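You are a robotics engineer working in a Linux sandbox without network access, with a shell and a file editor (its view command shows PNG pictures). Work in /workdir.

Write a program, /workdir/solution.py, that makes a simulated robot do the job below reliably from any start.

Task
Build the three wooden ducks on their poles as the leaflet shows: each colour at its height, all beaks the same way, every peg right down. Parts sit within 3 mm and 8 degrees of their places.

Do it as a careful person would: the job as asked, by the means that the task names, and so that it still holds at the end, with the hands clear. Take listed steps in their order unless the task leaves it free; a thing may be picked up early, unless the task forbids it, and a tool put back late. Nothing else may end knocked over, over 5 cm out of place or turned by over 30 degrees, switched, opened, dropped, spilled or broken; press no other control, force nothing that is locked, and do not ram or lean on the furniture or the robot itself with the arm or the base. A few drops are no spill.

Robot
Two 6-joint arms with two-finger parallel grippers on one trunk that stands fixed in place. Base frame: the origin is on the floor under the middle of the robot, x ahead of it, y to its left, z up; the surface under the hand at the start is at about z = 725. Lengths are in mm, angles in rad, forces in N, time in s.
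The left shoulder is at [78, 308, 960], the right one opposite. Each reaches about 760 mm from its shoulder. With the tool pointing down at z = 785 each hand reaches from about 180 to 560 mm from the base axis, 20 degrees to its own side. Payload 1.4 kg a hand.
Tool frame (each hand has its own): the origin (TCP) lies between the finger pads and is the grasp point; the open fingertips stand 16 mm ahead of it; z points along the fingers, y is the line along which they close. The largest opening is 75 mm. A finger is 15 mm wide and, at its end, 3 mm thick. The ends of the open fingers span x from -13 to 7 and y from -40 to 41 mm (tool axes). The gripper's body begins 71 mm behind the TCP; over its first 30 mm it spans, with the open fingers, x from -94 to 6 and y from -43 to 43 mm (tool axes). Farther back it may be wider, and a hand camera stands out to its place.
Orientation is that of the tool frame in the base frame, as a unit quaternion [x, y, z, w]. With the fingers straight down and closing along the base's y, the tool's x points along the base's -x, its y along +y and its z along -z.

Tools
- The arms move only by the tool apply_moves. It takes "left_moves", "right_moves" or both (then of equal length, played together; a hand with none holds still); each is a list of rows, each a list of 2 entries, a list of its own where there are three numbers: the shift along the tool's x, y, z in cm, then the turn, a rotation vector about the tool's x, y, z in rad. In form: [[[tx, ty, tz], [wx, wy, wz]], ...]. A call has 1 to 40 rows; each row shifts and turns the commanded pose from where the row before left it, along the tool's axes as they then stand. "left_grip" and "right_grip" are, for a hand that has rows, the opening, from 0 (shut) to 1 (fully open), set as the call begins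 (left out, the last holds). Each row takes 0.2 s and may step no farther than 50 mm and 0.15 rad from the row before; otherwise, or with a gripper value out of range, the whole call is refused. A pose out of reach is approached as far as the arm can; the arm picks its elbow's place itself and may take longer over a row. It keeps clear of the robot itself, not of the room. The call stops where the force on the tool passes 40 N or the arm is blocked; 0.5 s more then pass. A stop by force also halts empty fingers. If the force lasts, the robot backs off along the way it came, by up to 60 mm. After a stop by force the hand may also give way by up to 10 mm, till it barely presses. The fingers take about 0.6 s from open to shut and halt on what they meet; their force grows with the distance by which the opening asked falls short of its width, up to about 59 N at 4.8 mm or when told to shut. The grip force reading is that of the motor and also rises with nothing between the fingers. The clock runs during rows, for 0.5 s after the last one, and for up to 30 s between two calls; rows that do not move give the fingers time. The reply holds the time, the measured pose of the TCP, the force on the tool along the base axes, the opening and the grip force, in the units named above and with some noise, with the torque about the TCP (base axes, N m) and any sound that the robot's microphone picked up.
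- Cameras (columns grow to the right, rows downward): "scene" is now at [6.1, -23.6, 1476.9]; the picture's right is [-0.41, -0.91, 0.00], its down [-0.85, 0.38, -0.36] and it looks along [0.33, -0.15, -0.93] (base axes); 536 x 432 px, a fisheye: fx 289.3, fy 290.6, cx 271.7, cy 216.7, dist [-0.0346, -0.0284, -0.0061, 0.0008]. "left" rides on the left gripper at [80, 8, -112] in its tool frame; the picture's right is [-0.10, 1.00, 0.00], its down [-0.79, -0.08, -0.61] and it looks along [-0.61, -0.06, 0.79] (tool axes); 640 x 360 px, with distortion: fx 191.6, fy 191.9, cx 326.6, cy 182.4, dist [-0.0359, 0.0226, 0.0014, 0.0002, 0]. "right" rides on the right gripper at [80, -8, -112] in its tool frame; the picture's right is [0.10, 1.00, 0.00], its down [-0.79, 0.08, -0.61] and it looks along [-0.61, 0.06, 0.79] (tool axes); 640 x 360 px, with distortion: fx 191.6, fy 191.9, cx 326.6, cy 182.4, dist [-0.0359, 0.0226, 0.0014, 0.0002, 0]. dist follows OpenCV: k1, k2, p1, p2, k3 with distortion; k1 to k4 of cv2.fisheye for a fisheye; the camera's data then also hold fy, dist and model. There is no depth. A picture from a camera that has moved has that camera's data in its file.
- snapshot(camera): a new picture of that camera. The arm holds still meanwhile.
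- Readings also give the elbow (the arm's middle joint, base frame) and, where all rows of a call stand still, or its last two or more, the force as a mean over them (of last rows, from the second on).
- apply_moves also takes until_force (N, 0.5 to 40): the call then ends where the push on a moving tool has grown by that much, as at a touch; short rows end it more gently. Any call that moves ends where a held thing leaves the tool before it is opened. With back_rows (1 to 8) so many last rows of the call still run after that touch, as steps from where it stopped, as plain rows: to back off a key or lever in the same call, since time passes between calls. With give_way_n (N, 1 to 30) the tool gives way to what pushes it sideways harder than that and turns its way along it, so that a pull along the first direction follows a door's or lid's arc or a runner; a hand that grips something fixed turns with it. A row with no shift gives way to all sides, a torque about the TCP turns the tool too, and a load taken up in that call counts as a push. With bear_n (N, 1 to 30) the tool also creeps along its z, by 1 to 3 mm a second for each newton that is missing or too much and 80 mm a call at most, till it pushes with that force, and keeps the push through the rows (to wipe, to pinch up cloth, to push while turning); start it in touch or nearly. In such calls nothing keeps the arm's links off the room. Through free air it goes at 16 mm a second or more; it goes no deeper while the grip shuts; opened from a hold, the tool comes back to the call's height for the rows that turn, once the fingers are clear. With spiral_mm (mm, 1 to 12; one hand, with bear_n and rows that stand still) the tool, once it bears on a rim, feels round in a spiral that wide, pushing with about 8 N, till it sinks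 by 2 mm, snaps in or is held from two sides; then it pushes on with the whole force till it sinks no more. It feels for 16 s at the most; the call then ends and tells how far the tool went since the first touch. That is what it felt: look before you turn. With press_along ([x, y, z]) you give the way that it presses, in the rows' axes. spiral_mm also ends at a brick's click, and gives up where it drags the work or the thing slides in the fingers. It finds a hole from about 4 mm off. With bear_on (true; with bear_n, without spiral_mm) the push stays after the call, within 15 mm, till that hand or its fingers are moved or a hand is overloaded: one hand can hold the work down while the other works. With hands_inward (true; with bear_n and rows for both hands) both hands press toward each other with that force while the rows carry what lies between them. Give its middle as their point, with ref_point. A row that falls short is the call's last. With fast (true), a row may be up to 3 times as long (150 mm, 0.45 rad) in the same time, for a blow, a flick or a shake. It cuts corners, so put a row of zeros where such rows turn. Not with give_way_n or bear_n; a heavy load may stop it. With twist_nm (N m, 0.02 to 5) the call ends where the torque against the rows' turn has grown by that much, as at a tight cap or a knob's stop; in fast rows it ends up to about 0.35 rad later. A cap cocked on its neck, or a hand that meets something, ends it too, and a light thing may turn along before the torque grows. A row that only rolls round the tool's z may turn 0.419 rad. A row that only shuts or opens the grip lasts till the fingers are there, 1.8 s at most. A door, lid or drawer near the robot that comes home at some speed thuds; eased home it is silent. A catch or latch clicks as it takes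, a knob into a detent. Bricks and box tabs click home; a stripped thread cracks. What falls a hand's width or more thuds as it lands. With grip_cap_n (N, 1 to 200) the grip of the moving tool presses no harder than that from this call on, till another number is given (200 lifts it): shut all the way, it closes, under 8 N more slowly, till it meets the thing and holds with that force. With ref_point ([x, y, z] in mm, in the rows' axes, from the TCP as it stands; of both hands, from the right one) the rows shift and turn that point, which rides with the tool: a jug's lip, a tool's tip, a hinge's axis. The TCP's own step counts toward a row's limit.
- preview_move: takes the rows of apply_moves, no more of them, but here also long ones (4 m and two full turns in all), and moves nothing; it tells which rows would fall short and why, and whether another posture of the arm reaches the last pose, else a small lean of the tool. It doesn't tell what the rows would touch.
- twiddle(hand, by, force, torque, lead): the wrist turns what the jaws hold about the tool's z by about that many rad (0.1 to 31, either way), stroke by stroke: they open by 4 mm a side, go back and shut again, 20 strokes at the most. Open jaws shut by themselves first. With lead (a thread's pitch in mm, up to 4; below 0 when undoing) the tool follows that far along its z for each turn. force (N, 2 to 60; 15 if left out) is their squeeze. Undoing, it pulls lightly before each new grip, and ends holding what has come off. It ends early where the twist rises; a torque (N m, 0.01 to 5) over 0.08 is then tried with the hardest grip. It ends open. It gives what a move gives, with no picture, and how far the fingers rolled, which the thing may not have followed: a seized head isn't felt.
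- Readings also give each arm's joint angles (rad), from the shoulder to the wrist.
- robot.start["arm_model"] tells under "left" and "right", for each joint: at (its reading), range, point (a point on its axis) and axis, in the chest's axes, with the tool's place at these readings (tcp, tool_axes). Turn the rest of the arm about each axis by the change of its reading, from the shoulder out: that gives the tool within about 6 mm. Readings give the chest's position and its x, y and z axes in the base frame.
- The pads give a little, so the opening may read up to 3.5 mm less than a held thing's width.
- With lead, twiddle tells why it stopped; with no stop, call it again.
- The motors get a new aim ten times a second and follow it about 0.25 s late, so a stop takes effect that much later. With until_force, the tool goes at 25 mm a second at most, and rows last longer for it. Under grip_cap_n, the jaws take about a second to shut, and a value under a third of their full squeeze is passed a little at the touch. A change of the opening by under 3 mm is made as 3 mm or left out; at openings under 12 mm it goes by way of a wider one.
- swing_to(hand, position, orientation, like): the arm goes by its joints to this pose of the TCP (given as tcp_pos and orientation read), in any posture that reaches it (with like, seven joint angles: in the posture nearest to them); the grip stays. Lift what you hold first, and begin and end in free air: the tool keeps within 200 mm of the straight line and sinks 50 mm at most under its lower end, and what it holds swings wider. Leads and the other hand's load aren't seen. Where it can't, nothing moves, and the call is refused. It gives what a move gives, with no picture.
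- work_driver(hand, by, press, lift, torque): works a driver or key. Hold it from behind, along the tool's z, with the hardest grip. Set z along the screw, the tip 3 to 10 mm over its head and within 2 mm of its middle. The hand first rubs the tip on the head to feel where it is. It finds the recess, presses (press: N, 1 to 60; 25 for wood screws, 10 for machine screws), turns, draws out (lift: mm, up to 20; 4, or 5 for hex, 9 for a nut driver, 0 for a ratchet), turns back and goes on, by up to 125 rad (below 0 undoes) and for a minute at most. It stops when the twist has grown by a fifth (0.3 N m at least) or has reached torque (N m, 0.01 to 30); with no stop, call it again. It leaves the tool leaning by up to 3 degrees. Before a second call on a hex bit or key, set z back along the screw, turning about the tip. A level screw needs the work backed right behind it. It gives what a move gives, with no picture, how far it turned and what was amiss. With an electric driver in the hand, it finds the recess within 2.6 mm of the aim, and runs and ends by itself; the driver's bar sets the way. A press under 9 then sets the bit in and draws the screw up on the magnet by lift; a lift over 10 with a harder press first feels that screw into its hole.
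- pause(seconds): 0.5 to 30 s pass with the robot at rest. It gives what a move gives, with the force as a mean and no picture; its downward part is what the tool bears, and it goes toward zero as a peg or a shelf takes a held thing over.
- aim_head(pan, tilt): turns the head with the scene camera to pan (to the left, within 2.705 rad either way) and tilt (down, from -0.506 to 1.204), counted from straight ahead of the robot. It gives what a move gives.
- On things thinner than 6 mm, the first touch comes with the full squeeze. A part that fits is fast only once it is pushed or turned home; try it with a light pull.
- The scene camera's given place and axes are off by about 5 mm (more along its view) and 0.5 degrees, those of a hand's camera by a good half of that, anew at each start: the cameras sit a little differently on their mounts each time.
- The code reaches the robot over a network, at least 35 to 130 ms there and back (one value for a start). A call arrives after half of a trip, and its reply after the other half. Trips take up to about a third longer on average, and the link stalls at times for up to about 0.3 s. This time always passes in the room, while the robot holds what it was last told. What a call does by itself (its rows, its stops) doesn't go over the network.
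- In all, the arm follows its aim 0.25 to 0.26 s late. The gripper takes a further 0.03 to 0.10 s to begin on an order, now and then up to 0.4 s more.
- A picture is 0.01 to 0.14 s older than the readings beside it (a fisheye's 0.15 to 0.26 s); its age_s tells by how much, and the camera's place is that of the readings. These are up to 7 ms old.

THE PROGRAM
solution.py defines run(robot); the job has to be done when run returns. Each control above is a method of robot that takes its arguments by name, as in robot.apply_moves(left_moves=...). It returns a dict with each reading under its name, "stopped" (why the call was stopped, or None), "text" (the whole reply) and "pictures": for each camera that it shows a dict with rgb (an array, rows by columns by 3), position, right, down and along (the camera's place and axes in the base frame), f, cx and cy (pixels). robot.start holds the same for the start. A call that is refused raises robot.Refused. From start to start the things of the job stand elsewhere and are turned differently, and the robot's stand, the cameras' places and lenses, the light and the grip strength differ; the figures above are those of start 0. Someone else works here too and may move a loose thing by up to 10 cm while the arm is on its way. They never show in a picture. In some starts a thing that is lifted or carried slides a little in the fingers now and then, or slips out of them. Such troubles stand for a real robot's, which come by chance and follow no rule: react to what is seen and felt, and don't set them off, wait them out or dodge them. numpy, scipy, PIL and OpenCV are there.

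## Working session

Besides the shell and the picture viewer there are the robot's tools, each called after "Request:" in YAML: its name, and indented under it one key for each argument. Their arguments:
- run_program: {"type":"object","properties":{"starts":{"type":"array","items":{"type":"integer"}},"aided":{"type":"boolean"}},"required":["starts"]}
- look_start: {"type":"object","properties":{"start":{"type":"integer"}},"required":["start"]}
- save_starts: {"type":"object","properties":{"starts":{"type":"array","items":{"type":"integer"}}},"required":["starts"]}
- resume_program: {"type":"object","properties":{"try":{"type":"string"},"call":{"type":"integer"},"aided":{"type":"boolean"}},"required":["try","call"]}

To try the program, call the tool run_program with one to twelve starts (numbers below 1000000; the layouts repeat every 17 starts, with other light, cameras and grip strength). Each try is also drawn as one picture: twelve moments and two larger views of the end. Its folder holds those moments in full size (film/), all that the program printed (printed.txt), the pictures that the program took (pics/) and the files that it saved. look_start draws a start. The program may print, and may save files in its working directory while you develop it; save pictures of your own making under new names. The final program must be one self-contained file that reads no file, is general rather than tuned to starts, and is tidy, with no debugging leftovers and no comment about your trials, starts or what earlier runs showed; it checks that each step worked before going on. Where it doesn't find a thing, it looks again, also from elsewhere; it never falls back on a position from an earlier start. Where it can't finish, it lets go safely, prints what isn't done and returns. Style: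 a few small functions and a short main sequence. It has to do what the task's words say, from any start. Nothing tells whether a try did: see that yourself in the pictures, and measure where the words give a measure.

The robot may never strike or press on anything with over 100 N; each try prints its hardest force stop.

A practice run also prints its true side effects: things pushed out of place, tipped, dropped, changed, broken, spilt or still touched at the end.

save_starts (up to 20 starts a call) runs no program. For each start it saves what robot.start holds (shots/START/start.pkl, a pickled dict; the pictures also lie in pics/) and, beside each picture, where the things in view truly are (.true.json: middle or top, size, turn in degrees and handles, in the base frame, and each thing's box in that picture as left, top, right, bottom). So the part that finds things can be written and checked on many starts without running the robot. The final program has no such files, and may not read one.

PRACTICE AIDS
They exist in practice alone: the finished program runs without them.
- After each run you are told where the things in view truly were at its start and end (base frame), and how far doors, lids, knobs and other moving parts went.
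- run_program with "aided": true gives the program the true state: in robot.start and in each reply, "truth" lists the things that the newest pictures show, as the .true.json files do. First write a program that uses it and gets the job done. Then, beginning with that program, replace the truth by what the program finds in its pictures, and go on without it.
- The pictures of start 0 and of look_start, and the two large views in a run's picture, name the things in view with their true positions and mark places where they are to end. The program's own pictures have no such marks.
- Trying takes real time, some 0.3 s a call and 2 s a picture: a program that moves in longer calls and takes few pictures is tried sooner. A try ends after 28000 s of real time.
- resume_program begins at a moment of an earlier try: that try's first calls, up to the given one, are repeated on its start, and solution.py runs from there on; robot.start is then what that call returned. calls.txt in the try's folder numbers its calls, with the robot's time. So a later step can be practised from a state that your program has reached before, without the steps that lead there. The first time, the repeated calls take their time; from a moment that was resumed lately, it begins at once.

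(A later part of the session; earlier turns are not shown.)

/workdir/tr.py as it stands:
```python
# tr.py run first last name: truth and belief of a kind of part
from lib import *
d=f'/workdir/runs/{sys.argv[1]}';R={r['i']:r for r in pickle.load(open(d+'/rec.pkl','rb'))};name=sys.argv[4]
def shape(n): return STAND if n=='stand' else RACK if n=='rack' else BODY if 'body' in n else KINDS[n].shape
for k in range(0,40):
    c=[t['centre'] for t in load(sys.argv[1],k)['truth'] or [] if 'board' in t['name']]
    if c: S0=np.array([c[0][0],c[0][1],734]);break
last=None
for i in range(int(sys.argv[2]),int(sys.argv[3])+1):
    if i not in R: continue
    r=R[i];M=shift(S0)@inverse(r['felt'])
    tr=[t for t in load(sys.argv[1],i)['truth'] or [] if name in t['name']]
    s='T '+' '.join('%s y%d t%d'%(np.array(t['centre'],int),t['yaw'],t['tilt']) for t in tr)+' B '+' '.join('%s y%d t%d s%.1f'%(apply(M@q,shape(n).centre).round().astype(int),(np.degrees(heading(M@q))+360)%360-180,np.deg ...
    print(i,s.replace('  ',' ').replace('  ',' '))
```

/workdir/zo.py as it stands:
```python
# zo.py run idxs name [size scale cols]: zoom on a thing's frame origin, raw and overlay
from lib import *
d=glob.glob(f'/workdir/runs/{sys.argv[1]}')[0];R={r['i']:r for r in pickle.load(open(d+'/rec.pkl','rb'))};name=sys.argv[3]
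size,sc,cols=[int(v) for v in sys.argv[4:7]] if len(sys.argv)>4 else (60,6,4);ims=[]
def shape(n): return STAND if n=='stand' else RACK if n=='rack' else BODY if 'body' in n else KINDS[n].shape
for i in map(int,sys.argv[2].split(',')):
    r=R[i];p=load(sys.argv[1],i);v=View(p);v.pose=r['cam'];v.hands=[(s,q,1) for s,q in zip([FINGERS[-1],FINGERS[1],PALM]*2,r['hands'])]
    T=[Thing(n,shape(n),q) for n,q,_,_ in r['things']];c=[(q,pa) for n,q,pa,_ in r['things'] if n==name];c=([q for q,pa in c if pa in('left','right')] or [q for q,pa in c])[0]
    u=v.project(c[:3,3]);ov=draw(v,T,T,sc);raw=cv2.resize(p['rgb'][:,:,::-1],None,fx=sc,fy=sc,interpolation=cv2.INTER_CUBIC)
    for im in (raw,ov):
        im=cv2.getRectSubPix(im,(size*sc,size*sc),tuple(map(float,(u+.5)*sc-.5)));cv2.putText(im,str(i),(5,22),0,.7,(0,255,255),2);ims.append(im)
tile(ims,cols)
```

```bash
cd /workdir; cat src/e_arm.py src/f_room.py
```

```text
# ---------------------------------------------------------------- the arms

JOINT_PLAY = np.array([2.5, 2, 2, 3, 3, 3]) / 1000
JOINT_DRAG = np.array([4.5, 12.5, 8, 5, 9, 8]) / 1000
JOINT_STIFFNESS = np.array([80, 80, 80, 10, 10, 10]) * 1000


class Mishap(Exception):
    """A step did not go as it should."""


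class NoWay(Mishap):
    """No way was found, and nothing has moved."""


class Arm:
    """An arm with its gripper and camera.

    errors: joint zeros, passing joint errors and the shoulder's step; halted: whether its last move broke off;
    tried: the tool poses that it has made for since a part was last set."""

    def __init__(self, robot, belief, name, side):
        self.robot, self.belief, self.name, self.side = robot, belief, name, side
        self.errors, self.slot, self.joints = np.zeros(18), None, None
        self.sag, self.sway, self.hold, self.halted, self.tried = np.zeros(6), None, 0, False, []
        self.fingers = [Thing("finger", FINGERS[s], parent=self, blur=1) for s in (-1, 1)]
        self.palm = Thing("palm", PALM, np.eye(4), self, blur=1)
        belief.reset(self, np.r_[[0.04] * 6, JOINT_PLAY, [8] * 3, [0.015] * 3])
        self.read(robot.start)
        self.aim = self.joints
        self.parking = solve_joints(side, shift(220, 480 * side, 1000) @ leaning(0.5 * side, 0))[0]
        self.camera = Thing("camera", None, inverse(self.pose) @ View(robot.start["pictures"][name]).pose, self)
        belief.reset(self.camera, [2.2, 2.2, 4, 0.005, 0.005, 0.005])

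    def read(self, reply):
        self.pose = shift(reply[self.name + "_tcp_pos"])
        self.pose[:3, :3] = Rotation.from_quat(reply[self.name + "_orientation"]).as_matrix()
        self.width, self.posture = reply[self.name + "_width"], list(reply[self.name + "_joint angles"])
        for finger, side in zip(self.fingers, (-1, 1)):
            finger.pose = shift(0, side * self.width / 2, 0)
        before, self.joints = self.joints, solve_joints(self.side, self.pose)[0]
        if before is not None:
            keep = 0.97 * np.exp(-2 * np.linalg.norm(self.joints - before))
            self.errors[6:12] *= keep
            for j in range(6):
                self.belief.fade(self.slot.start + 6 + j, keep, JOINT_PLAY[j])

    def correct(self, change):
        self.errors = self.errors + change

    def mounting(self):
        return shift(shoulder(self.side)) @ step_pose(self.errors[12:]) @ shift(-shoulder(self.side))

    def true_joints(self):
        return self.joints + self.errors[:6] + self.errors[6:12]

    def where(self):
        """The tool's true pose."""
        return self.mounting() @ tool_pose(self.side, self.true_joints())

    def locate(self, size):
        by_joint = adjoint(self.mounting()) @ joint_jacobian(self.side, self.true_joints())
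        follows = np.zeros((6, size))
        follows[:, self.slot] = np.c_[by_joint, by_joint, adjoint(shift(shoulder(self.side)))]
        return self.where(), follows

    def joints_for(self, pose):
        """The joint readings at which the tool truly has a pose, and the room left to the nearest limit."""
        q, room = solve_joints(self.side, inverse(self.mounting()) @ pose)
        q = q - self.errors[:6] - self.errors[6:12]
        return q, np.minimum(room, np.minimum(q - JOINT_LOW, JOINT_HIGH - q).min(-1))

    def swing(self, joints):
        """Goes through free air to joint angles and so makes the robot's aim known."""
        pose, self.aim, self.halted = tool_pose(self.side, joints), self.joints, False
        with contextlib.suppress(self.robot.Refused):
            self.read(self.robot.swing_to(hand=self.name, position=pose[:3, 3].tolist(), like=self.posture,
                                          orientation=Rotation.from_matrix(pose[:3, :3]).as_quat().tolist()))
            self.aim = joints

    def play(self, path, opening=None, **options):
        """Sends the aim through joint angles, in as many rows as that takes."""
        aims = [self.aim]
        for joints in path:
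            joints = np.clip(joints, JOINT_LOW + 0.005, JOINT_HIGH - 0.005)
            for count in itertools.count(1):
                leg = np.linspace(aims[-1], joints, count + 1)
                poses = tool_pose(self.side, leg)
                steps = np.array([step_between(a, b) for a, b in zip(poses, poses[1:])]).reshape(-1, 2, 3)
                if (np.linalg.norm(steps, axis=2) < (30, 0.13)).all():
                    break
            aims += list(leg[1:])
        poses = tool_pose(self.side, aims)
        rows = [(step_between(a, b).reshape(2, 3) * [[0.1], [1]]).tolist() for a, b in zip(poses, poses[1:])]
        if opening is not None:
            options[self.name + "_grip"] = float(np.clip(opening / 75, 0, 1))
        self.halted = True
        for first in range(0, len(rows), 40):
            reply = self.robot.apply_moves(**{self.name + "_moves": rows[first:first + 40]}, **options)
            self.read(reply)
            if reply["stopped"] or "out of reach" in reply["text"] or abs(self.joints - aims[first:][:41][-1]).max() > 0.15:
                raise Mishap(f"the {self.name} arm did not get there: {reply['stopped'] or 'it fell short'}")
        self.aim, self.halted = aims[-1], False

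    def glide(self, pose, pace=6.0):
        """Goes straight to a true pose, pace mm a row, to within a few mm."""
        start = self.where()
        step = step_between(start, pose)
        count = int(np.ceil(max(np.linalg.norm(step[:3]), 150 * np.linalg.norm(step[3:]), 1) / pace))
        path = self.joints_for(np.array([start @ step_pose(step * k / count) for k in range(count + 1)]))[0]
        lead = self.sag + JOINT_DRAG * np.clip((path[-1] - path[0]) / 0.004, -1, 1)
        self.play(list(path[1:] + lead) + [path[-1] + lead])

    def run_up(self, pose, back):
        """The change of the joints that shifts the tool from a pose by a vector."""
        return np.subtract(*self.joints_for(np.array([shift(back) @ pose, pose]))[0])

    def stroke(self, pose, run_up, learn=1.0, sway=0.02):
        """Comes to a true pose with a run-up, alike each time, so that friction and weight always hold back
        the same angles; the aim is led by what they held back before."""
        goal = self.joints_for(pose)[0]
        if self.sway is None:
            self.sway = np.where(run_up > 0, 1, -1)
        end = goal + self.sag - self.sway * JOINT_DRAG
        self.play([end + run_up] * 2 + [end + 1.6 * run_up + sway * self.sway] * 2 + [end + run_up] * 2
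                  + [end + run_up * share for share in (0.8, 0.6, 0.4, 0.25, 0.1, 0, 0)])
        self.sag = np.clip(self.sag + learn * (goal - self.joints), -0.04, 0.04)

    def give(self, point):
        """The lead of the soft joints by which a point of the hand presses straight down with 1 N, and how far
        that lead moves the point in free air."""
        jacobian = joint_jacobian(self.side, self.true_joints())
        at_point = jacobian[:3] + np.cross(jacobian[3:].T, point).T
        lead = -at_point[2] / JOINT_STIFFNESS
        return lead, at_point @ lead

    def lean_on(self, lead):
        """Slowly adds a lead to the aim; the joints that needn't turn stay stuck where they are."""
        self.play(self.aim + np.minimum(np.arange(1, 7) / 5, 1)[:, None] * lead)

    def stir(self, pose, lead, radius, turns=1, twist=0.0, point=0 * X):
        """Aims at a true pose with a lead, circles round it and twists to and fro about a point, which frees what friction holds."""
        share = np.linspace(0, 1, 8 * turns + 4)[1:, None]
        angle = (2 * turns + 0.75) * np.pi * share
        circles = radius * ramp(share, -0.1, 0.25) * ramp(share, 1, 0.85) * (np.cos(angle) * X + np.sin(angle) * Y)
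        path = self.joints_for(shift(circles + point) @ turn(Z, twist * np.sin(2 * np.pi * share[:, 0])) @ shift(-point) @ pose)[0]
        drag = JOINT_DRAG * np.clip(np.gradient(path, axis=0) / 0.002, -1, 1) * (share < 1)
        rest = ramp(share, 0.5, 0) * (self.aim - path[-1] - self.sag - lead)
        self.play(path + self.sag + lead + drag + rest)

    def grip(self, opening, **options):
        self.play([self.aim] * 3, opening, **options)

    def photograph(self):
        return View(self.robot.snapshot(camera=self.name)["pictures"][self.name], self.camera)

# ---------------------------------------------------------------- keeping clear

FOREARM_BALLS = np.linspace((0, 0, 0, 44), (245, 0, 60, 53), 6)
WRIST_BALLS = np.array([(0, 0, -74, 40), (62, 0, -74, 40), (50, 0, -35, 38)])


def hand_balls(side, opening):
    """Balls (x, y, z, radius) that cover the gripper and its camera, in the tool's frame."""
    heights, backs, thicknesses = np.array([(-z, xs[0], ys[1]) for z, xs, ys in FINGER_SECTIONS] + [(62, -90, 24)]).T
    balls = []
    for z in (14, 10, 5, -1, -8, -16, -25, -35, -46, -58):
        back, r = np.interp(-z, heights, backs), np.interp(-z, heights, thicknesses) / 2
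        for x in np.linspace(back + r, 6.5 - r, 2 + int((6.5 - back) / (2.5 * r + 5))):
            balls += [(x, s * (opening / 2 + r), z, 1.15 * r) for s in (-1, 1)]
    balls += [(x, y, -76, 17) for x in (-80, -56, -32, -8) for y in (-30, -10, 10, 30)]
    balls += [(-44, 0, z, 35) for z in (-110, -140, -166)]
    return np.array(balls + [(x, 0, -125, 11) for x in (0, 18, 36, 54)] + [(83, 8 * side, -116, 21)])


def shape_balls(shape, pose):
    """Balls that cover a long shape, in the frame that its pose is given in."""
    size = shape.high - shape.low
    reach = np.eye(3)[size.argmax()] * (size.max() - size.min()) / 2
    middles = apply(pose, np.linspace(shape.centre - reach, shape.centre + reach, 2 + int(size.max() / 12)))
    return np.c_[middles, np.full(len(middles), np.median(size) / 2 + 1)]


def robot_balls(arm, joints, carried):
    """The middles (for each posture) and radii of balls that cover an arm with the balls that its tool carries."""
    frames = [arm.mounting() @ f for f in link_frames(arm.side, joints + arm.errors[:6])]
    middles = [apply(frames[k], balls[:, :3]) for k, balls in ((-1, carried), (2, FOREARM_BALLS), (3, WRIST_BALLS))]
    return np.concatenate(middles, -2), np.r_[carried[:, 3], FOREARM_BALLS[:, 3], WRIST_BALLS[:, 3]]


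class Obstacles:
    """The table with the board, boxes round the things on them, and the balls that cover the other arm."""

    def __init__(self, board, things, balls=None):
        self.balls = balls
        self.board, *self.boxes = [(inverse(pose), p.min(0), p.max(0), apply(pose, box(*zip(p.min(0), p.max(0)))))
                                   for pose, shape in [(board, BOARD)] + [(t.where(), t.shape) for t in things]
                                   for p in shape.pieces]

    def gaps(self, middles, radii, enough=30):
        """For each set of balls, its narrowest gap to the ground and that to the things."""
        size, flat = middles.shape[:-1], middles.reshape(-1, 3)
        radii = np.broadcast_to(radii, size).reshape(-1)
        lows, highs = flat - (radii + enough)[:, None], flat + (radii + enough)[:, None]
        ground, things = np.minimum(flat[:, 2] - TABLE_Z - radii, enough), np.full(len(flat), float(enough))
        for gaps, (into, low, high, corners) in [(ground, self.board)] + [(things, b) for b in self.boxes]:
            near = np.flatnonzero(lows[:, 2] < corners[:, 2].max())
            near = near[((lows[near] < corners.max(0)) & (highs[near] > corners.min(0))).all(1)]
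            local = apply(into, flat[near])
            outside = np.maximum(np.maximum(low - local, local - high), 0)
            gaps[near] = np.minimum(gaps[near], np.linalg.norm(outside, axis=1) - radii[near])
        if self.balls is not None:
            others, sizes = self.balls
            near = np.flatnonzero(((lows < others.max(0) + sizes.max()) & (highs > others.min(0) - sizes.max())).all(1))
            things[near] = np.minimum(things[near], (cdist(flat[near], others) - sizes).min(1) - radii[near])
        return ground.reshape(size).min(-1), things.reshape(size).min(-1)
```

```bash
cd /workdir; cat src/b_shapes.py src/h_find.py
```

```text
# ---------------------------------------------------------------- shapes

class Shape:
    """A solid made of convex pieces, with points along every edge that a picture can show."""

    def __init__(self, pieces, marks=(), spacing=1.5, rounding=0.0):
        self.pieces, self.rounding = [np.asarray(p, float) for p in pieces], rounding
        hulls = [ConvexHull(p) for p in self.pieces]
        self.planes = [np.unique(h.equations.round(6), axis=0) for h in hulls]
        edges = [(*h.points[np.intersect1d(h.simplices[i], h.simplices[j])], h.equations[i, :3], h.equations[j, :3])
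                 for h in hulls for i, near in enumerate(h.neighbors) for j in near[near > i]
                 if h.equations[i, :3] @ h.equations[j, :3] < 0.9999]
        edges += [(a, b, normal, normal) for loop, normal in marks for a, b in zip(loop, np.roll(loop, -1, 0))]
        rows = []
        for a, b, n1, n2 in edges:
            count = max(1, round(np.linalg.norm(b - a) / spacing))
            rows += [(a + (b - a) * (k + 0.5) / count, (b - a) / count, n1, n2) for k in range(count)]
        point, along, n1, n2 = np.moveaxis(np.array(rows), 1, 0)
        bend = (n1 * n2).sum(1)
        beyond = [point + 0.05 * a - 0.02 * unit(b - bend[:, None] * a) for a, b in ((n1, n2), (n2, n1))]
        real = (self.distance(beyond[0]) > 0) & (self.distance(beyond[1]) > 0)
        self.point, self.along, self.n1, self.n2 = point[real], along[real], n1[real], n2[real]
        self.sharp = ((bend < 0.6) | (bend > 0.99999))[real]
        self.corners = np.vstack(self.pieces)
        self.low, self.high = self.corners.min(0), self.corners.max(0)
        self.centre = (self.low + self.high) / 2
        self.radius = np.linalg.norm(self.corners - self.centre, axis=1).max()

    def distance(self, points):
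        """A lower bound of the points' distance from the solid; below 0 inside it."""
        return np.min([(points @ p[:, :3].T + p[:, 3]).max(-1) for p in self.planes], 0)

    def hides(self, points, eye, grow=-0.05):
        """Which points the solid hides from an eye."""
        hidden = np.zeros(len(points), bool)
        sight = eye - points
        t = np.clip(((self.centre - points) * sight).sum(1) / (sight * sight).sum(1), 0, 1)
        near = np.linalg.norm(points + sight * t[:, None] - self.centre, axis=1) < self.radius + 2 * abs(grow)
        for planes in self.planes if near.any() else ():
            a = points[near] @ planes[:, :3].T + planes[:, 3] - grow
            b = planes[:, :3] @ eye + planes[:, 3] - grow
            t = a / np.where(a == b, 1e-9, a - b)
            enters = np.where(a > 0, np.where(b > 0, 2, t), 0).max(1)
            leaves = np.where(b > 0, np.where(a > 0, -1, t), 1).min(1)
            hidden[near] |= enters < leaves
        return hidden

    def edges_seen(self, eye):
        """The edge points that an eye sees: their numbers, their places and which lie on the outline."""
        front1, front2 = (((eye - self.point) * n).sum(1) > 0 for n in (self.n1, self.n2))
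        index = np.flatnonzero((front1 != front2) | (front1 & self.sharp))
        index = index[~self.hides(self.point[index], eye)]
        rim, n1, n2, point = (front1 != front2)[index], self.n1[index], self.n2[index], self.point[index]
        grazing = np.cross(self.along[index], eye - point)
        bulge = unit(np.where(rim[:, None], grazing * (grazing * (n1 + n2)).sum(1, keepdims=True), n1 + n2))
        return index, point + self.rounding * (bulge - (n1 + n2) / np.maximum(1 + (n1 * n2).sum(1), 0.7)[:, None]), rim


def box(xs, ys, zs):
    return np.array(list(itertools.product(xs, ys, zs)), float)


def slab(profile, width):
    return np.array([(x, y, z) for x, z in profile for y in (-width / 2, width / 2)], float)


def square(x, y, z, width):
    return np.array([(-1, -1, 0), (1, -1, 0), (1, 1, 0), (-1, 1, 0)]) * width / 2 + (x, y, z)


def rod_shape(diameter, length, peg):
    """A round rod with a square peg at either end; its frame lies in the lower shoulder."""
    top = length - 2 * peg
    shaft = [(diameter / 2 * np.cos(a), diameter / 2 * np.sin(a), z) for a in np.arange(24) * np.pi / 12 for z in (0, top)]
    pegs = [np.vstack([square(0, 0, root - way, PEG_WIDTH), square(0, 0, root + way * (peg - CHAMFER), PEG_WIDTH),
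                       square(0, 0, root + way * peg, PEG_WIDTH - 2 * CHAMFER)]) for root, way in ((0, -1), (top, 1))]
    return Shape([shaft] + pegs)


def finger_shape(side):
    """A finger whose pad lies in the plane y = 0."""
    shape = Shape([[(x, side * y, z) for z, xs, ys in pair for x in xs for y in ys]
                   for pair in zip(FINGER_SECTIONS, FINGER_SECTIONS[1:])])
    shape.sharp[:] = False
    return shape


# ---------------------------------------------------------------- the kit and the gripper

TABLE_Z, FELT_Z = 725.0, 734.0
POLE_PEG, NECK_PEG, PEG_WIDTH, CHAMFER, HOLE_WIDTH = 12.0, 10.0, 8.0, 1.0, 8.6
STAND_HEIGHT, RACK_HEIGHT = 30.0, 14.0
STAND_HOLES, RACK_HOLES = (-97.2, 0.0, 97.2), (-60.0, 0.0, 60.0)
RACKS_ON_BOARD = (-100, -280, 0), (-25, -280, 0)
NECK_HOLE = (20.0, 0.0, 23.3)

FELT = Shape([box((-141, 141), (-406, 406), (-0.03, 0))], spacing=5)
BOARD = Shape([box((-145, 145), (-410, 410), (TABLE_Z - FELT_Z, 0))], spacing=50)
SURROUNDS = Shape([box((195, 500), (-700, 700), (-10, 400)), box((-120, 200), (-900, -560), (-50, 72)),
                   box((110, 200), (-900, -615), (0, 220)), box((-120, 200), (-900, -740), (0, 300)),
                   box((80, 200), (560, 900), (-50, 60))], spacing=500)
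ROOM = Shape([box((-300, 178), (-400, 400), (0, 883)), box((-300, 80), (-387, 387), (0, 971))]
             + [box((-300, 1000), (700 * side, 900 * side), (0, 1500)) for side in (1, -1)], spacing=2000)
CLUTTER = Shape([box((-200, 200), (-550, 550), (-10, 75)), box((-150, 25), (-395, -165), (0, 185))], spacing=500)
STAND = Shape([box((-45, 45), (-145, 145), (0, STAND_HEIGHT))],
              [(square(0, y, STAND_HEIGHT, HOLE_WIDTH), Z) for y in STAND_HOLES], spacing=3)
RACK = Shape([box((-18, 18), (-85, 85), (0, RACK_HEIGHT))], spacing=3)
BODY = Shape([slab([(-20.9, 0), (28.8, 0), (36.5, 6.7), (37.8, 12.5), (36.7, 17.8), (31.15, 23.3), (-13.7, 23.3),
                    (-36.7, 9.95)], 21.8),
              slab([(-20.9, 0), (-13.7, 23.3), (-30.6, 24.4), (-36.7, 9.95)], 21.8),
              slab([(-36.7, 9.95), (-30.6, 24.4), (-49.6, 31.9)], 21.8)],
             [(square(*NECK_HOLE, HOLE_WIDTH), Z), (square(0, 0, 0, HOLE_WIDTH), -Z)], rounding=0.45)
HEAD = Shape([slab([(-11.95, 0), (11.6, 0), (13.7, 9.9), (6.4, 19.56), (-7.2, 19.56), (-14, 11.75)], 17.8),
              slab([(11, 1.9), (30.2, 3.7), (29.45, 6.5), (11, 11)], 9.7)],
             [(square(0, 0, 0, HOLE_WIDTH), -Z)], rounding=0.4)

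FINGERTIP = 15.1
FINGER_SECTIONS = [(FINGERTIP, (-5.3, 6.5), (0, 2.8)), (-11.5, (-28, 6.4), (0.6, 7.7)), (-42, (-49.5, 6.4), (1, 20.4)),
                   (-53, (-63, 7), (1.5, 23.8))]
FINGERS = {side: finger_shape(side) for side in (-1, 1)}
PALM = Shape([box((-94, 8), (-62, 62), (-70, -52)), box((-94, 8), (-43, 43), (-170, -70))], spacing=50)

# ---------------------------------------------------------------- finding things in pictures

def find_block(view, level, shape, within=None):
    """The pose of the felt, as the green block in a picture, or of a block that covers the felt's green."""
    grid = np.stack(np.broadcast_arrays(np.arange(150, 900, 4.0), np.arange(-750, 750, 4.0)[:, None], level), -1)
    pixels = view.project(grid)
    green = view.sample(view.green, pixels)
    mask = (ramp(green - np.percentile(green, 90), -0.05, -0.015) - 0.5) * view.shows(pixels)
    if within is not None:
        mask = -mask * (abs(apply(inverse(within), grid)[..., :2]) < FELT.high[:2] - 10).all(-1)
    half = 4.0 * np.arange(-(shape.radius // 4) - 1, shape.radius // 4 + 2)
    window, best = np.stack(np.broadcast_arrays(half, half[:, None], 0), -1), (-np.inf, None)
    for yaw in degrees(-45, 46, 3):
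        inside = (shape.high[:2] - abs(apply(turn(Z, -yaw), window)[..., :2])).min(-1)
        kernel = ramp(inside, -6, 10)
        match = cv2.filter2D(mask, -1, kernel / kernel.sum(), borderType=cv2.BORDER_CONSTANT)
        if match.max() > best[0]:
            best = match.max(), shift(*grid.reshape(-1, 3)[match.argmax(), :2], FELT_Z) @ turn(Z, yaw)
    return best[1] if best[0] > -0.05 else None


TINTS = (("felt", 0, 0), ("white", 0.2, 0.09), ("wood", 0.2, -0.17), ("wood", 0.35, -0.15), ("wood", 0.48, -0.3),
         ("orange or shaded wood", 0.64, -0.58), ("yellow", 0.4, -0.72), ("red", 0.95, 0), ("blue", -0.12, 0.5))
CELL = box(np.arange(-8.75, 10, 2.5), np.arange(-8.75, 10, 2.5), [0])


def tint_maps(view, felt, tints):
    """Where a picture has each of these tints, judged by red and blue over green as against the felt's."""
    pixels = view.project(box(range(-130, 131, 10), range(-390, 391, 10), [0]), felt)
    colours = view.sample(view.image, pixels[view.shows(pixels) & (view.sample(view.green, pixels) > 0)])
    logs = np.log(view.image + 3) - np.log((np.median(colours, 0) if len(colours) else (92, 107, 86)) + np.array(3))
    nearest = cdist((logs[..., ::2] - logs[..., 1:2]).reshape(-1, 2), [row[1:] for row in TINTS]).argmin(1)
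    return [np.array([tint in row[0] for row in TINTS], np.float32)[nearest].reshape(logs.shape[:2]) for tint in tints]


def sweep(view, shape, poses, shifts, count=32):
    """How well a picture shows a shape's outline at each of the poses, moved by each of the small shifts."""
    eyes = apply(inverse(poses), view.pose[None, :3, 3])[:, 0]
    front1, front2 = (eyes @ n.T > (shape.point * n).sum(1) for n in (shape.n1, shape.n2))
    lengths = np.sqrt(abs((shape.along ** 2).sum(1) - (unit(eyes - shape.centre) @ shape.along.T) ** 2))
    lengthwise = abs(unit(shape.along)[:, (shape.high - shape.low).argmax()]) > 0.9
    shares = np.cumsum(lengths * (front1 != front2) * np.where(lengthwise, 0.5, 1), 1)
    index = np.array([np.searchsorted(row, (np.arange(count) + 0.5) / count * row[-1]) for row in shares])
    points = apply(poses, shape.point[index])
    pixels = view.project(points)
    tangent = view.project(apply(poses, shape.point[index] + shape.along[index])) - pixels
    way = np.round(np.arctan2(tangent[..., 1], tangent[..., 0]) * 8 / np.pi).astype(np.int32) % 8
    slopes = np.stack([pixels] + [view.project(points + axis) - pixels for axis in (X, Y, Z)], -1).clip(-1e4, 1e4).astype(np.float32)
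    moved = slopes.reshape(-1, 4) @ np.c_[np.ones(len(shifts)), shifts].T.astype(np.float32) + 0.5
    columns, rows = np.moveaxis(moved.astype(np.int32).reshape(len(poses), count, 2, -1), 2, 0)
    _, height, width = view.edge_maps.shape
    return view.edge_maps.take((way[..., None] * height + rows.clip(0, height - 1)) * width + columns.clip(0, width - 1)).mean(1)


def patches(plane, xs, ys):
    """Frames of small patches that cover a rectangle in a plane."""
    return plane @ shift(box(np.arange(*xs, 20), np.arange(*ys, 20), [0]))


def slopes_round(shape, pose, angles):
    """Patches that slope down from the edges of a block's top."""
    places = []
    for side, angle in itertools.product(range(4), angles):
        out, along = shape.high[:2] if side % 2 == 0 else shape.high[1::-1]
        edge = pose @ turn(Z, side * np.pi / 2) @ shift(out, 0, shape.high[2])
        places.append(patches(edge @ turn(Y, angle), (-10, 31), (-along, along + 10)))
    return np.vstack(places)


def resting_places(felt, blocks, falls):
    """Patches on which a part may lie: the felt, the table and the board's edge; near a fall also the blocks."""
    table = patches(shift(0, 0, TABLE_Z - FELT_Z), (-230, 190), (-490, 491))
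    places = [patches(felt, (-140, 141), (-400, 401)), felt @ table[(abs(table[:, :2, 3]) > BOARD.high[:2] - 10).any(1)],
              slopes_round(BOARD, felt, (0.2, 0.4))]
    for block in blocks:
        x, y, z = block.shape.high
        more = np.vstack([patches(block.where() @ shift(z * Z), (8 - x, x), (8 - y, y)),
                          slopes_round(block.shape, block.where(), (0.25, 0.45, 0.65, 0.9))])
        places.append(more[(cdist(more[:, :2, 3], falls[:, :2]) < 110).any(1)])
    return np.vstack(places)


def best_nearby(views, shape, poses, pivot, angles):
    """The pose that the pictures show best among these, each turned about a pivot's z and shifted across it."""
    steps = np.arange(-12, 12.1, 1.5)
    shifts, turns = box(steps, steps, [0]) @ pivot[:3, :3].T, np.tile(abs(angles), len(poses))
    poses = np.vstack([pivot @ turn(Z, angles) @ inverse(pivot) @ pose for pose in poses])
    scores = sum(sweep(view, shape, poses, shifts, 64) for view in views)
    scores -= 0.03 * turns[:, None] + 0.002 * np.linalg.norm(shifts, axis=1)
    best = np.unravel_index(scores.argmax(), scores.shape)
    return shift(shifts[best[1]]) @ poses[best[0]]


def peg_fit(view, shape, pose, blockers):
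    """How well a picture shows the edges of a rod's square pegs."""
    outline = Outline(view, shape, pose, blockers, pegs_only=True)
    if len(outline.index) < 3:
        return 0
    outline.match(pose, np.zeros((6, 6)))
    return outline.length @ (outline.found * np.exp(-2 * outline.offset ** 2)) / (outline.length.sum() + 10)


def distance_from(things, points):
    return np.min([t.shape.distance(apply(inverse(t.where()), points)) for t in things], 0)


class Finder:
    """Seeks a part in pictures that were taken from known places, past the things that are known."""

    def __init__(self, views, felt, things, part):
        self.views, self.things, self.kind = views, things + [Thing("board", BOARD, felt)], part.kind
        self.tints = {view: tint_maps(view, felt, part.tints) for view in views}
        self.core, self.tip = ((piece + piece.mean(0)) / 2 for piece in (part.shape.pieces[0], part.shape.pieces[-1]))

    def sights(self, points):
        """For each point, up to five views that show it well, with their weights."""
        blockers = [(t.shape, t.where(), 3) for t in self.things]
        weights = np.array([view.clear(points, blockers + view.hands) * view.shows(view.project(points), 15)
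                            * ramp(np.linalg.norm(points - view.pose[:3, 3], axis=1), 520, 200) for view in self.views])
        return [{self.views[k]: column[k] for k in np.argsort(-column)[:5] if column[k] > 0} for column in weights.T]

    def tinted(self, sights, points, which=0):
        """The share of the views in which points have the part's main tint, or that of its tip."""
        return np.average([v.sample(self.tints[v][which], v.project(points)) for v in sights], 0, list(sights.values()))

    def best_on(self, poses, shifts, sights):
        """The score of the best of these poses with one of these shifts, and that pose."""
        scores, weight = 0, 0.3
        for (view, share), least in zip(sights.items(), (0.05, 0.14, 0.17, 0.17, 0.17)):
            scores, weight = scores + share * sweep(view, self.kind.shape, poses, shifts), weight + share
            if scores.max() / weight < least:
                return 0, None
        scores *= ramp(self.tinted(sights, apply(poses, self.tip.mean(0)[None]) + shifts, 1), -0.5, 0.5) / weight
        best = np.unravel_index(scores.argmax(), scores.shape)
        return scores.max(), shift(shifts[best[1]]) @ poses[best[0]]

    def guesses(self, places):
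        """Rough poses, best first, in which the part may lie on these patches; no more than three at a spot."""
        kind, found, middles = self.kind, [], []
        for lying in kind.lies:
            poses = kind.lowered(lying @ shift(-kind.shape.centre), 0)
            spots = apply(places, apply(poses[0], kind.shape.centre)[None])[:, 0]
            for place, spot, sights, taken in zip(places, spots, self.sights(spots), distance_from(self.things, spots) < -8):
                shifts = CELL @ place[:3, :3].T
                if len(sights) > 1 and not taken and (tinted := self.tinted(sights, spot + shifts) > 0.5).any():
                    found.append(self.best_on(place @ poses, shifts[tinted], sights))
        for score, pose in sorted(found, key=lambda row: -row[0]):
            if score and sum(np.linalg.norm(apply(pose, kind.shape.centre) - m) < 25 for m in middles) < 3:
                middles.append(apply(pose, kind.shape.centre))
                yield pose

    def flipped(self, pose):
        """The rough pose in which the part would look much the same if it lay the other way up."""
        middle = apply(pose, self.kind.shape.centre)
        return best_nearby(self.sights(middle[None])[0], self.kind.shape, pose @ self.kind.flips[-1:], shift(middle), degrees(-30, 31, 3))

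    def refine(self, pose):
        """Fits a rough pose to the pictures; gives how well they then show the part, and the pose."""
        shape, belief = self.kind.shape, Belief()
        sights, thing = self.sights(apply(pose, shape.centre[None]))[0], Thing("guess", shape, pose)
        if len(sights) < 2:
            return 0, pose
        belief.reset(thing, [1.5, 1.5, 1.5, 0.07, 0.07, 0.07], shift(shape.centre))
        views = [copy.copy(view) for view in sights]
        for view in views:
            view.camera = Thing("camera", None, view.pose)
            belief.reset(view.camera, [0.3, 0.3, 0.3, 0.002, 0.002, 0.002])
        edges = np.nan_to_num(agreement(belief.absorb(views, [thing], self.things)[thing]))
        core, tip = (self.tinted(sights, apply(thing.pose, p), k).mean() for k, p in enumerate((self.core, self.tip)))
        return edges * ramp(core, 0.3, 0.7) * ramp(tip, -0.3, 0.3), thing.pose

    def fits_in(self, pose, things):
        """Whether the part has room at a pose."""
        points = np.vstack([self.core, self.tip, np.linspace(self.core.min(0), self.core.max(0), 9)])
        solid = (abs(points[:, :2]).max(1) > PEG_WIDTH / 2 + 1) | (points[:, 2] > self.kind.peg + 1)
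        return distance_from(self.things + things, apply(pose, points[solid])).min() > 0.5
```

```bash
cd /workdir; cat sm.sh; cat lg.sh; cat exp.py; ls runs/036_start1 | head -30; grep -n "PICK\|TO \|MISHAP\|LOST\|found\|after" runs/036_start1/log.txt | sed -n 1,200p | cut -c1-170 | tail -60
```

```text
#!/bin/bash
# sm.sh run: compact summary of a run's log
./lg.sh $1 "shot\|again\|found\|width\|grasp\|drift\|lookout \|pressed\|lean\|lowest" 150 | sed 's/ at \[.*call/ c/; s/ z \[.*call/ c/; s/ level 0//; s/ skew 0.00//; s/^ hover \([0-9]\).*/ h\1/; s/^ seen \[[^ ]* [^ ]* \([^] ]*\).*/ \1/; s/^ seat \[[^ ]* [^ ]* \([^] ]*\).*/ S\1/; s/^ stir.*/ s/; s/^ after \([^ ]*\).*/ OK\1/; s/^\(TO [0-9]* \)cost \([^ ]*\).*/ \1\2/' | tr '\n' ';' | sed 's/PICK/\nP/g; s/MISHAP/\n  MISHAP/g; s/;//g' | cut -c1-${2:-300}; echo
#!/bin/bash
# lg.sh run [grep -v pattern]
grep -v "${2:-shot\|width\|grasp}" /workdir/runs/$1/log.txt | sed 's/  */ /g; s/\[ /[/g' | cut -c1-${3:-125}
import lib
from lib import *
D=np.radians
lib.note=log
class Rec:
    def __init__(s,r): s.r=r;s.start=r.start;s.Refused=r.Refused;s.last=dict(r.start);s.n=0;s.calls=0;s.truth=None
    def __getattr__(s,k):
        def f(**kw):
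            o=getattr(s.r,k)(**kw);s.calls+=1
            if o.get('stopped'): log('STOP',k,o['stopped'])
            for l in o.get('text','').split('\n') if k!='snapshot' else ():
                if not l.startswith(('time_s','left_','right_','chest','head pan')) and 'joints allow' not in l: log('TEXT',s.calls,l[:200])
            if k=='snapshot':
                c=kw['camera'];p=dict(o['pictures'][c]);p['read']={k:v for k,v in s.last.items() if k not in('pictures','text')};p['cam']=c;p['truth']=s.truth=o.get('truth')
                pickle.dump(p,open(f'shot{s.n:03d}.pkl','wb'));s.n+=1
            else: s.last.update(o)
            return o
        return f
REC=[]
_look=Bench.look
def look(s,arms,*a,**k):
    dump_state(s,(arms,a,k),f'st{s.robot.n:03d}.pkl')
    b=[x.where() for x in arms];t0=time.process_time();sc=_look(s,arms,*a,**k);n=s.robot.n-len(arms)
    log('    shot',n,''.join(x.name[0] for x in arms),*[(x.where()[:3,3]-p[:3,3]).round(1) for x,p in zip(arms,b)],' '.join('%s %.2f'%(t.name[:8],v) for t,v in sc.items() if t in a or (v==v and (t is s.felt or t is s.stand))),'t %.1f'%(time.process_time()-t0))
    for j,(x,v) in enumerate(zip(arms,s.views)):
        REC.append(dict(i=n+j,arm=x.name,cam=v.pose,felt=s.felt.where(),things=[(t.name,t.where(),t.parent and t.parent.name,sc.get(t)) for t in s.things()],hands=[h[1] for h in v.hands],errors=x.errors))
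        cv2.imwrite(f'o{n+j:03d}.jpg',draw(v,[s.felt]+s.things(),s.things()),[1,80])
    return sc
Bench.look=look

_fr=Bench.follow_route
def fr(s,arm,*a,**k):
    _fr(s,arm,*a,**k);d=arm.joints-arm.aim
    if abs(d).max()>.04: log('DEV',arm.name,d*1000)
Bench.follow_route=fr
def main(robot):
    import traceback
    r=Rec(robot);t0=time.time()
    try: lib.run(r)
    except Exception: log(traceback.format_exc());builtins.print(traceback.format_exc()[-300:])
    pickle.dump(REC,open('rec.pkl','wb'));log('END calls',r.calls,'shots',r.n,'real %d'%(time.time()-t0),'time',r.last.get('time_s'),'cpu %d'%time.process_time(),'MB',__import__('resource').getrusage(0).ru_maxrss//1024)
calls.txt
film
film.png
log.txt
o001.jpg
o002.jpg
o003.jpg
o004.jpg
o005.jpg
o006.jpg
o007.jpg
o008.jpg
o009.jpg
o010.jpg
o011.jpg
o012.jpg
o013.jpg
o014.jpg
o015.jpg
o016.jpg
o017.jpg
o018.jpg
o019.jpg
o020.jpg
o021.jpg
o022.jpg
o023.jpg
o024.jpg
o025.jpg
o026.jpg
72:PICK middle pole right cost 0.1 level 0 skew 0.00 at [-5.73  0.   61.73] z [ 0.71 -0.02 -0.71] call 110
80:TO 3 cost 0.0 [600.6  -68.77 770.  ] z [ 0.7   0.02 -0.71] call 121
94:  after 0.69 [-0.31  0.05 -0.47 -0.02  0.19 -0.02]
95:PICK long pole right cost 0.2 level 0 skew 0.00 at [-6.64  0.   72.65] z [ 0.82 -0.01 -0.57] call 147
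102:TO 3 cost 0.0 [599.76  28.31 770.  ] z [ 0.83  0.01 -0.56] call 158
121:  after 0.80 [-0.02  0.1   0.33 -0.03 -0.05 -0.03]
122:PICK red body left cost 3.8 level 1 skew 0.00 at [-1.58  0.   27.46] z [ 0.14  0.11 -0.98] call 183
129:TO 59 cost 5.6 [572.5  252.65 738.82] z [ 0.27  0.09 -0.96] call 194
136:PICK red body left cost 5.9 level 2 skew 0.00 at [-4.55  0.   26.38] z [ 0.41 -0.3  -0.86] call 206
143:TO 1 cost 4.9 [552.4  244.97 745.44] z [ 0.9   0.09 -0.42] call 216
152:PICK red body left cost 2.5 level 1 skew 0.00 at [18.45 11.34 11.65] z [ 0.25 -0.44 -0.86] call 228
161:TO 3 cost 3.0 [491.32  55.34 746.9 ] z [-0.06 -0.5  -0.87] call 238
168:PICK red body right cost 1.9 level 0 skew 0.26 at [27.27 12.9  11.65] z [-0.03  0.19 -0.98] call 250
179:TO 0 cost 0.5 [597.   125.39 840.19] z [ 1.   -0.1   0.02] call 261
194:  after 0.88 [ 0.19  0.02  0.38  0.15 -0.08 -0.37]
195:PICK blue body left cost 2.9 level 1 skew 0.00 at [-1.58  0.   27.46] z [ 0.02 -0.19 -0.98] call 281
204:TO 1 cost 3.0 [504.48 291.8  745.44] z [ 0.81  0.31 -0.49] call 294
213:PICK blue body left cost 0.4 level 0 skew 0.00 at [21.   13.1  11.65] z [-0.04 -0.03 -1.  ] call 306
222:TO 0 cost 0.3 [600.08 -68.86 870.18] z [1.   0.01 0.01] call 316
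235:  after 0.74 [ 0.05  0.05  0.32  0.04 -0.08  0.41]
236:PICK yellow body left cost 3.0 level 1 skew 0.00 at [-3.11  0.   23.55] z [ 0.35  0.04 -0.94] call 336
243:TO 41 cost 3.6 [563.76 282.04 745.44] z [ 0.88 -0.11 -0.46] call 347
252:PICK yellow body left cost 0.7 level 0 skew 0.00 at [18.73 12.9  11.65] z [ 0.07 -0.15 -0.99] call 359
259:TO 0 cost 0.6 [597.83  27.87 900.11] z [0.98 0.17 0.01] call 369
272:  after 0.87 [-0.01  0.12  0.86 -0.03 -0.02  0.05]
273:PICK neck left cost 0.2 level 0 skew 0.00 at [ 0.    5.73 26.73] z [-0.11 -0.7  -0.71] call 391
281:TO 0 cost 0.2 [596.56 145.89 862.79] z [ 0.7   0.01 -0.71] call 402
298:  after 0.91 [ 0.06  0.02  0.25 -0.01 -0.02  1.47]
299:PICK neck right cost 1.0 level 0 skew 0.00 at [-1.48  5.53 26.73] z [ 0.6  -0.37 -0.7 ] call 425
309:TO 0 cost 0.6 [599.13 -48.43 893.03] z [ 0.68  0.24 -0.69] call 436
323:  after 0.76 [-0.06  0.1   0.16 -0.04 -0.02  1.47]
324:PICK neck right cost 0.8 level 0 skew 0.00 at [-5.57  9.65 28.8 ] z [ 0.82 -0.07 -0.57] call 456
335:TO 0 cost 0.2 [598.52  49.21 922.78] z [ 0.72  0.4  -0.56] call 467
351:  after 0.83 [ 0.03  0.23  0.74 -0.05  0.01  1.83]
352:PICK head left cost 0.9 level 0 skew 0.00 at [ 8.1   7.13 17.5 ] z [ 0.64 -0.14 -0.76] call 492
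363:TO 0 cost 0.1 [596.98 146.18 898.75] z [ 0.68  0.06 -0.73] call 503
418:  after 0.50 [ 0.13 -0.    0.57  0.03 -0.03 -0.93]
423:PICK head left cost 4.0 level 1 skew 0.00 at [ 5.05  0.   19.25] z [ 0.74 -0.22 -0.63] call 560
431:TO 18 cost 3.7 [476.   -37.59 736.  ] z [ 0.01 -0.51 -0.86] call 570
439:PICK head right cost 2.7 level 1 skew 0.00 at [ 8.1   8.5  16.13] z [ 0.72  0.03 -0.69] call 583
449:TO 0 cost 1.9 [599.98 -49.01 929.16] z [ 0.75  0.03 -0.66] call 593
462:  after 0.87 [ 0.11  0.02  0.55  0.   -0.03 -0.73]
463:PICK head left cost 2.6 level 1 skew 0.00 at [ 5.05  0.   19.25] z [ 0.48 -0.1  -0.87] call 615
471:TO 138 cost 2.6 [483.49 290.17 736.  ] z [ 0.01 -0.51 -0.86] call 626
478:PICK head left cost 0.8 level 0 skew 0.00 at [ 8.1   8.5  16.13] z [ 0.75  0.   -0.66] call 638
487:TO 0 cost 0.4 [598.76  47.28 959.27] z [ 0.77 -0.02 -0.64] call 648
505:MISHAP the left arm did not get there: stopped in row 2 (left hand): the held thing left the tool; the commanded pose is now the measured one call 667
506:  LOST head
564:MISHAP no head was found call 791
623:MISHAP no head was found call 912
680:MISHAP no head was found call 1033
739:MISHAP no head was found call 1154
802:MISHAP no head was found call 1275
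861:MISHAP no head was found call 1396
920:MISHAP no head was found call 1517
980:MISHAP no head was found call 1638
1038:MISHAP no head was found call 1759
1097:MISHAP no head was found call 1880
1156:MISHAP no head was found call 2001
1216:MISHAP no head was found call 2122
```

```bash
cd /workdir; sed -n 476,510p runs/036_start1/log.txt | cut -c1-220; sed -n 660,670p runs/036_start1/calls.txt | cut -c1-260; cat runs/036_start1/printed.txt | tail -5
```

```text
    shot 270 l [0.5 0.1 0.5] felt 1.00 stand 0.93 head 0.84 t 0.5
    shot 271 l [ 0.1 -2.4  0.7] felt 0.98 stand 0.94 head 0.84 t 0.6
PICK head left cost 0.8 level 0 skew 0.00 at [ 8.1   8.5  16.13] z [ 0.75  0.   -0.66] call 638
    shot 272 l [0.8 0.4 0.9] felt 0.88 stand 0.96 head 0.89 t 0.6
    shot 273 l [ 0.6 -0.6  0.2] felt 0.73 stand 0.96 head 0.91 t 0.6
      again felt 0.62 -> 0.90 100 -> 147
    shot 274 l [ 0.6 -0.5 -0. ] felt 0.62 stand 0.98 head 0.83 t 1.2
  grasp miss [-0.28 -0.47  0.03] [0.44 0.58 0.28]
  width 41.2 44.2
      again head 0.39 -> 0.50 52 -> 53
    shot 275 l [ 0.6 -0.8  0.5] felt 0.88 stand 0.96 head 0.39 t 1.2
TO 0 cost 0.4 [598.76  47.28 959.27] z [ 0.77 -0.02 -0.64] call 648
DEV left [  0.48  11.93 -42.74  26.75   6.35   8.16]
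  lookout [ -51.96 -235.76   48.33] own [-143.24   18.28   40.  ]
    shot 276 rl [ 1.3 -3.5  0. ] [-1.  -3.  -0.5] felt 0.98 stand 0.78 long pol 0.95 yellow b 0.79 head 0.74 neck 0.82 t 0.8
  drift [-3.06  1.21 -8.06]
    shot 278 rl [ 0.  -0.2  0.1] [ 0.7  1.9 -0.3] felt 0.99 stand 0.87 long pol 0.94 yellow b 0.76 head 0.77 neck 0.86 t 1.1
      again stand 0.52 -> 0.75 34 -> 42
    shot 280 rl [ 0.1  0.  -0. ] [-0.5 -1.2  0.2] felt 0.97 stand 0.75 long pol 0.92 yellow b 0.79 head 0.74 neck 0.87 t 2.1
  hover 2 [ 1.29 -0.14  1.44] [0.74 0.08 0.  ] [-0.15  0.28 -0.93]
    lean [0.59 0.07 0.11]
    stir [0.83 2.78 0.93]
    stir [2.69 1.63 0.92]
    stir [-0.41  4.91  2.5 ]
    shot 282 rl [ 0. -0.  0.] [-0.2 -0.5 -0.7] felt 0.94 stand 0.74 long pol 0.89 yellow b 0.83 head 0.78 neck 0.85 t 1.1
  seat [0.84 5.37 1.4 ] [ 1.54  0.46 -0.82]
STOP apply_moves stopped in row 2 (left hand): the held thing left the tool; the commanded pose is now the measured one
TEXT 667 heard: thud, thud, thud
TEXT 667 stopped in row 2 (left hand): the held thing left the tool; the commanded pose is now the measured one
MISHAP the left arm did not get there: stopped in row 2 (left hand): the held thing left the tool; the commanded pose is now the measured one call 667
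  LOST head
    shot 284 l [-0.1 -3.   0.3] felt 0.99 stand 0.77 t 0.6
    shot 285 l [ 0.  -3.5 -0. ] felt 0.99 stand 0.92 t 0.4
    shot 286 r [ 0.9 -1.5  0.5] felt 0.99 stand 0.88 t 0.6
    shot 287 l [0.2 0.7 0.3] felt 1.00 stand 0.77 t 0.5
660 1641.8 s snapshot
661 1645.9 s apply_moves
662 1648.7 s apply_moves
663 1651.6 s apply_moves
664 1654.4 s apply_moves
665 1654.5 s snapshot
666 1654.7 s snapshot
667 1657.3 s apply_moves
668 1658.4 s pause
669 1659.3 s swing_to
670 1660.7 s apply_moves
Trying again: no head was found
Trying again: no head was found
Trying again: no head was found
Trying again: no head was found
Not done: the head and what goes on it
```

```bash
cd /workdir; python3 zo.py 036_start1 273,274,275,280,281,282,283,284 head 70 3 4; python3 tr.py 036_start1 272 285 head | cut -c1-200
```

```text
272 T [493 303 743] y-89 t0 [606 160 903] y-88 t0 [609 -34 933] y-89 t0 B [609 -36 934] y-89 t0 s0.9 [492 301 745] y-89 t1 s0.9
273 T [493 303 743] y-89 t0 [606 160 903] y-88 t0 [609 -34 933] y-89 t0 B [610 -36 934] y-89 t0 s0.8 [492 301 745] y-89 t1 s0.9
274 T [493 303 743] y-89 t0 [606 160 903] y-88 t0 [609 -34 933] y-89 t0 B [610 -36 934] y-89 t0 s0.9 [492 301 745] y-89 t1 s0.8
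275 T [493 301 743] y-89 t1 [606 160 903] y-88 t0 [609 -34 933] y-89 t0 B [610 -36 934] y-89 t0 s0.8 [492 301 745] y-89 t1 s0.4
276 T [ 611 60 1005] y-89 t2 [606 160 903] y-88 t0 [609 -34 933] y-89 t0 B [605 159 904] y-84 t0 s0.7 [609 -36 934] y-89 t0 s0.8 [ 610 58 1006] y-88 t1 s0.7
277 T [ 611 60 1005] y-89 t2 [606 160 903] y-88 t0 [609 -34 933] y-89 t0 B [605 159 904] y-84 t0 s0.7 [609 -36 934] y-89 t0 s0.8 [ 610 58 1006] y-88 t1 s0.7
278 T [614 64 982] y-90 t2 [606 160 903] y-88 t0 [609 -34 933] y-89 t0 B [605 159 904] y-84 t0 s0.6 [609 -36 934] y-89 t0 s0.8 [614 63 983] y-89 t1 s0.8
279 T [614 64 982] y-90 t2 [606 160 903] y-88 t0 [609 -34 933] y-89 t0 B [605 159 904] y-84 t0 s0.6 [609 -36 934] y-89 t0 s0.8 [614 63 983] y-89 t1 s0.8
280 T [610 62 974] y-90 t0 [606 160 903] y-88 t0 [609 -34 933] y-89 t0 B [605 157 904] y-85 t0 s0.8 [609 -37 934] y-89 t0 s0.8 [609 60 975] y-89 t0 s0.7
281 T [610 62 974] y-90 t0 [606 160 903] y-88 t0 [609 -34 933] y-89 t0 B [605 157 904] y-85 t0 s0.8 [609 -37 934] y-89 t0 s0.8 [609 60 975] y-89 t0 s0.7
282 T [609 67 974] y-89 t0 [606 160 903] y-88 t0 [609 -34 933] y-90 t0 B [605 157 904] y-85 t0 s0.8 [609 -38 934] y-89 t0 s0.8 [608 64 975] y-88 t1 s0.8
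283 T [609 67 974] y-89 t0 [606 160 903] y-88 t0 [609 -34 933] y-90 t0 B [605 157 904] y-85 t0 s0.8 [609 -38 934] y-89 t0 s0.8 [608 64 975] y-88 t1 s0.8
284 T [112 287 9] y-95 t180 [605 161 903] y-88 t0 [609 -34 933] y-90 t0 B [605 158 904] y-83 t0 s0.4
285 T [112 287 9] y-95 t180 [605 161 903] y-88 t0 [609 -34 933] y-90 t0 B [606 158 904] y-85 t0 s0.8
```

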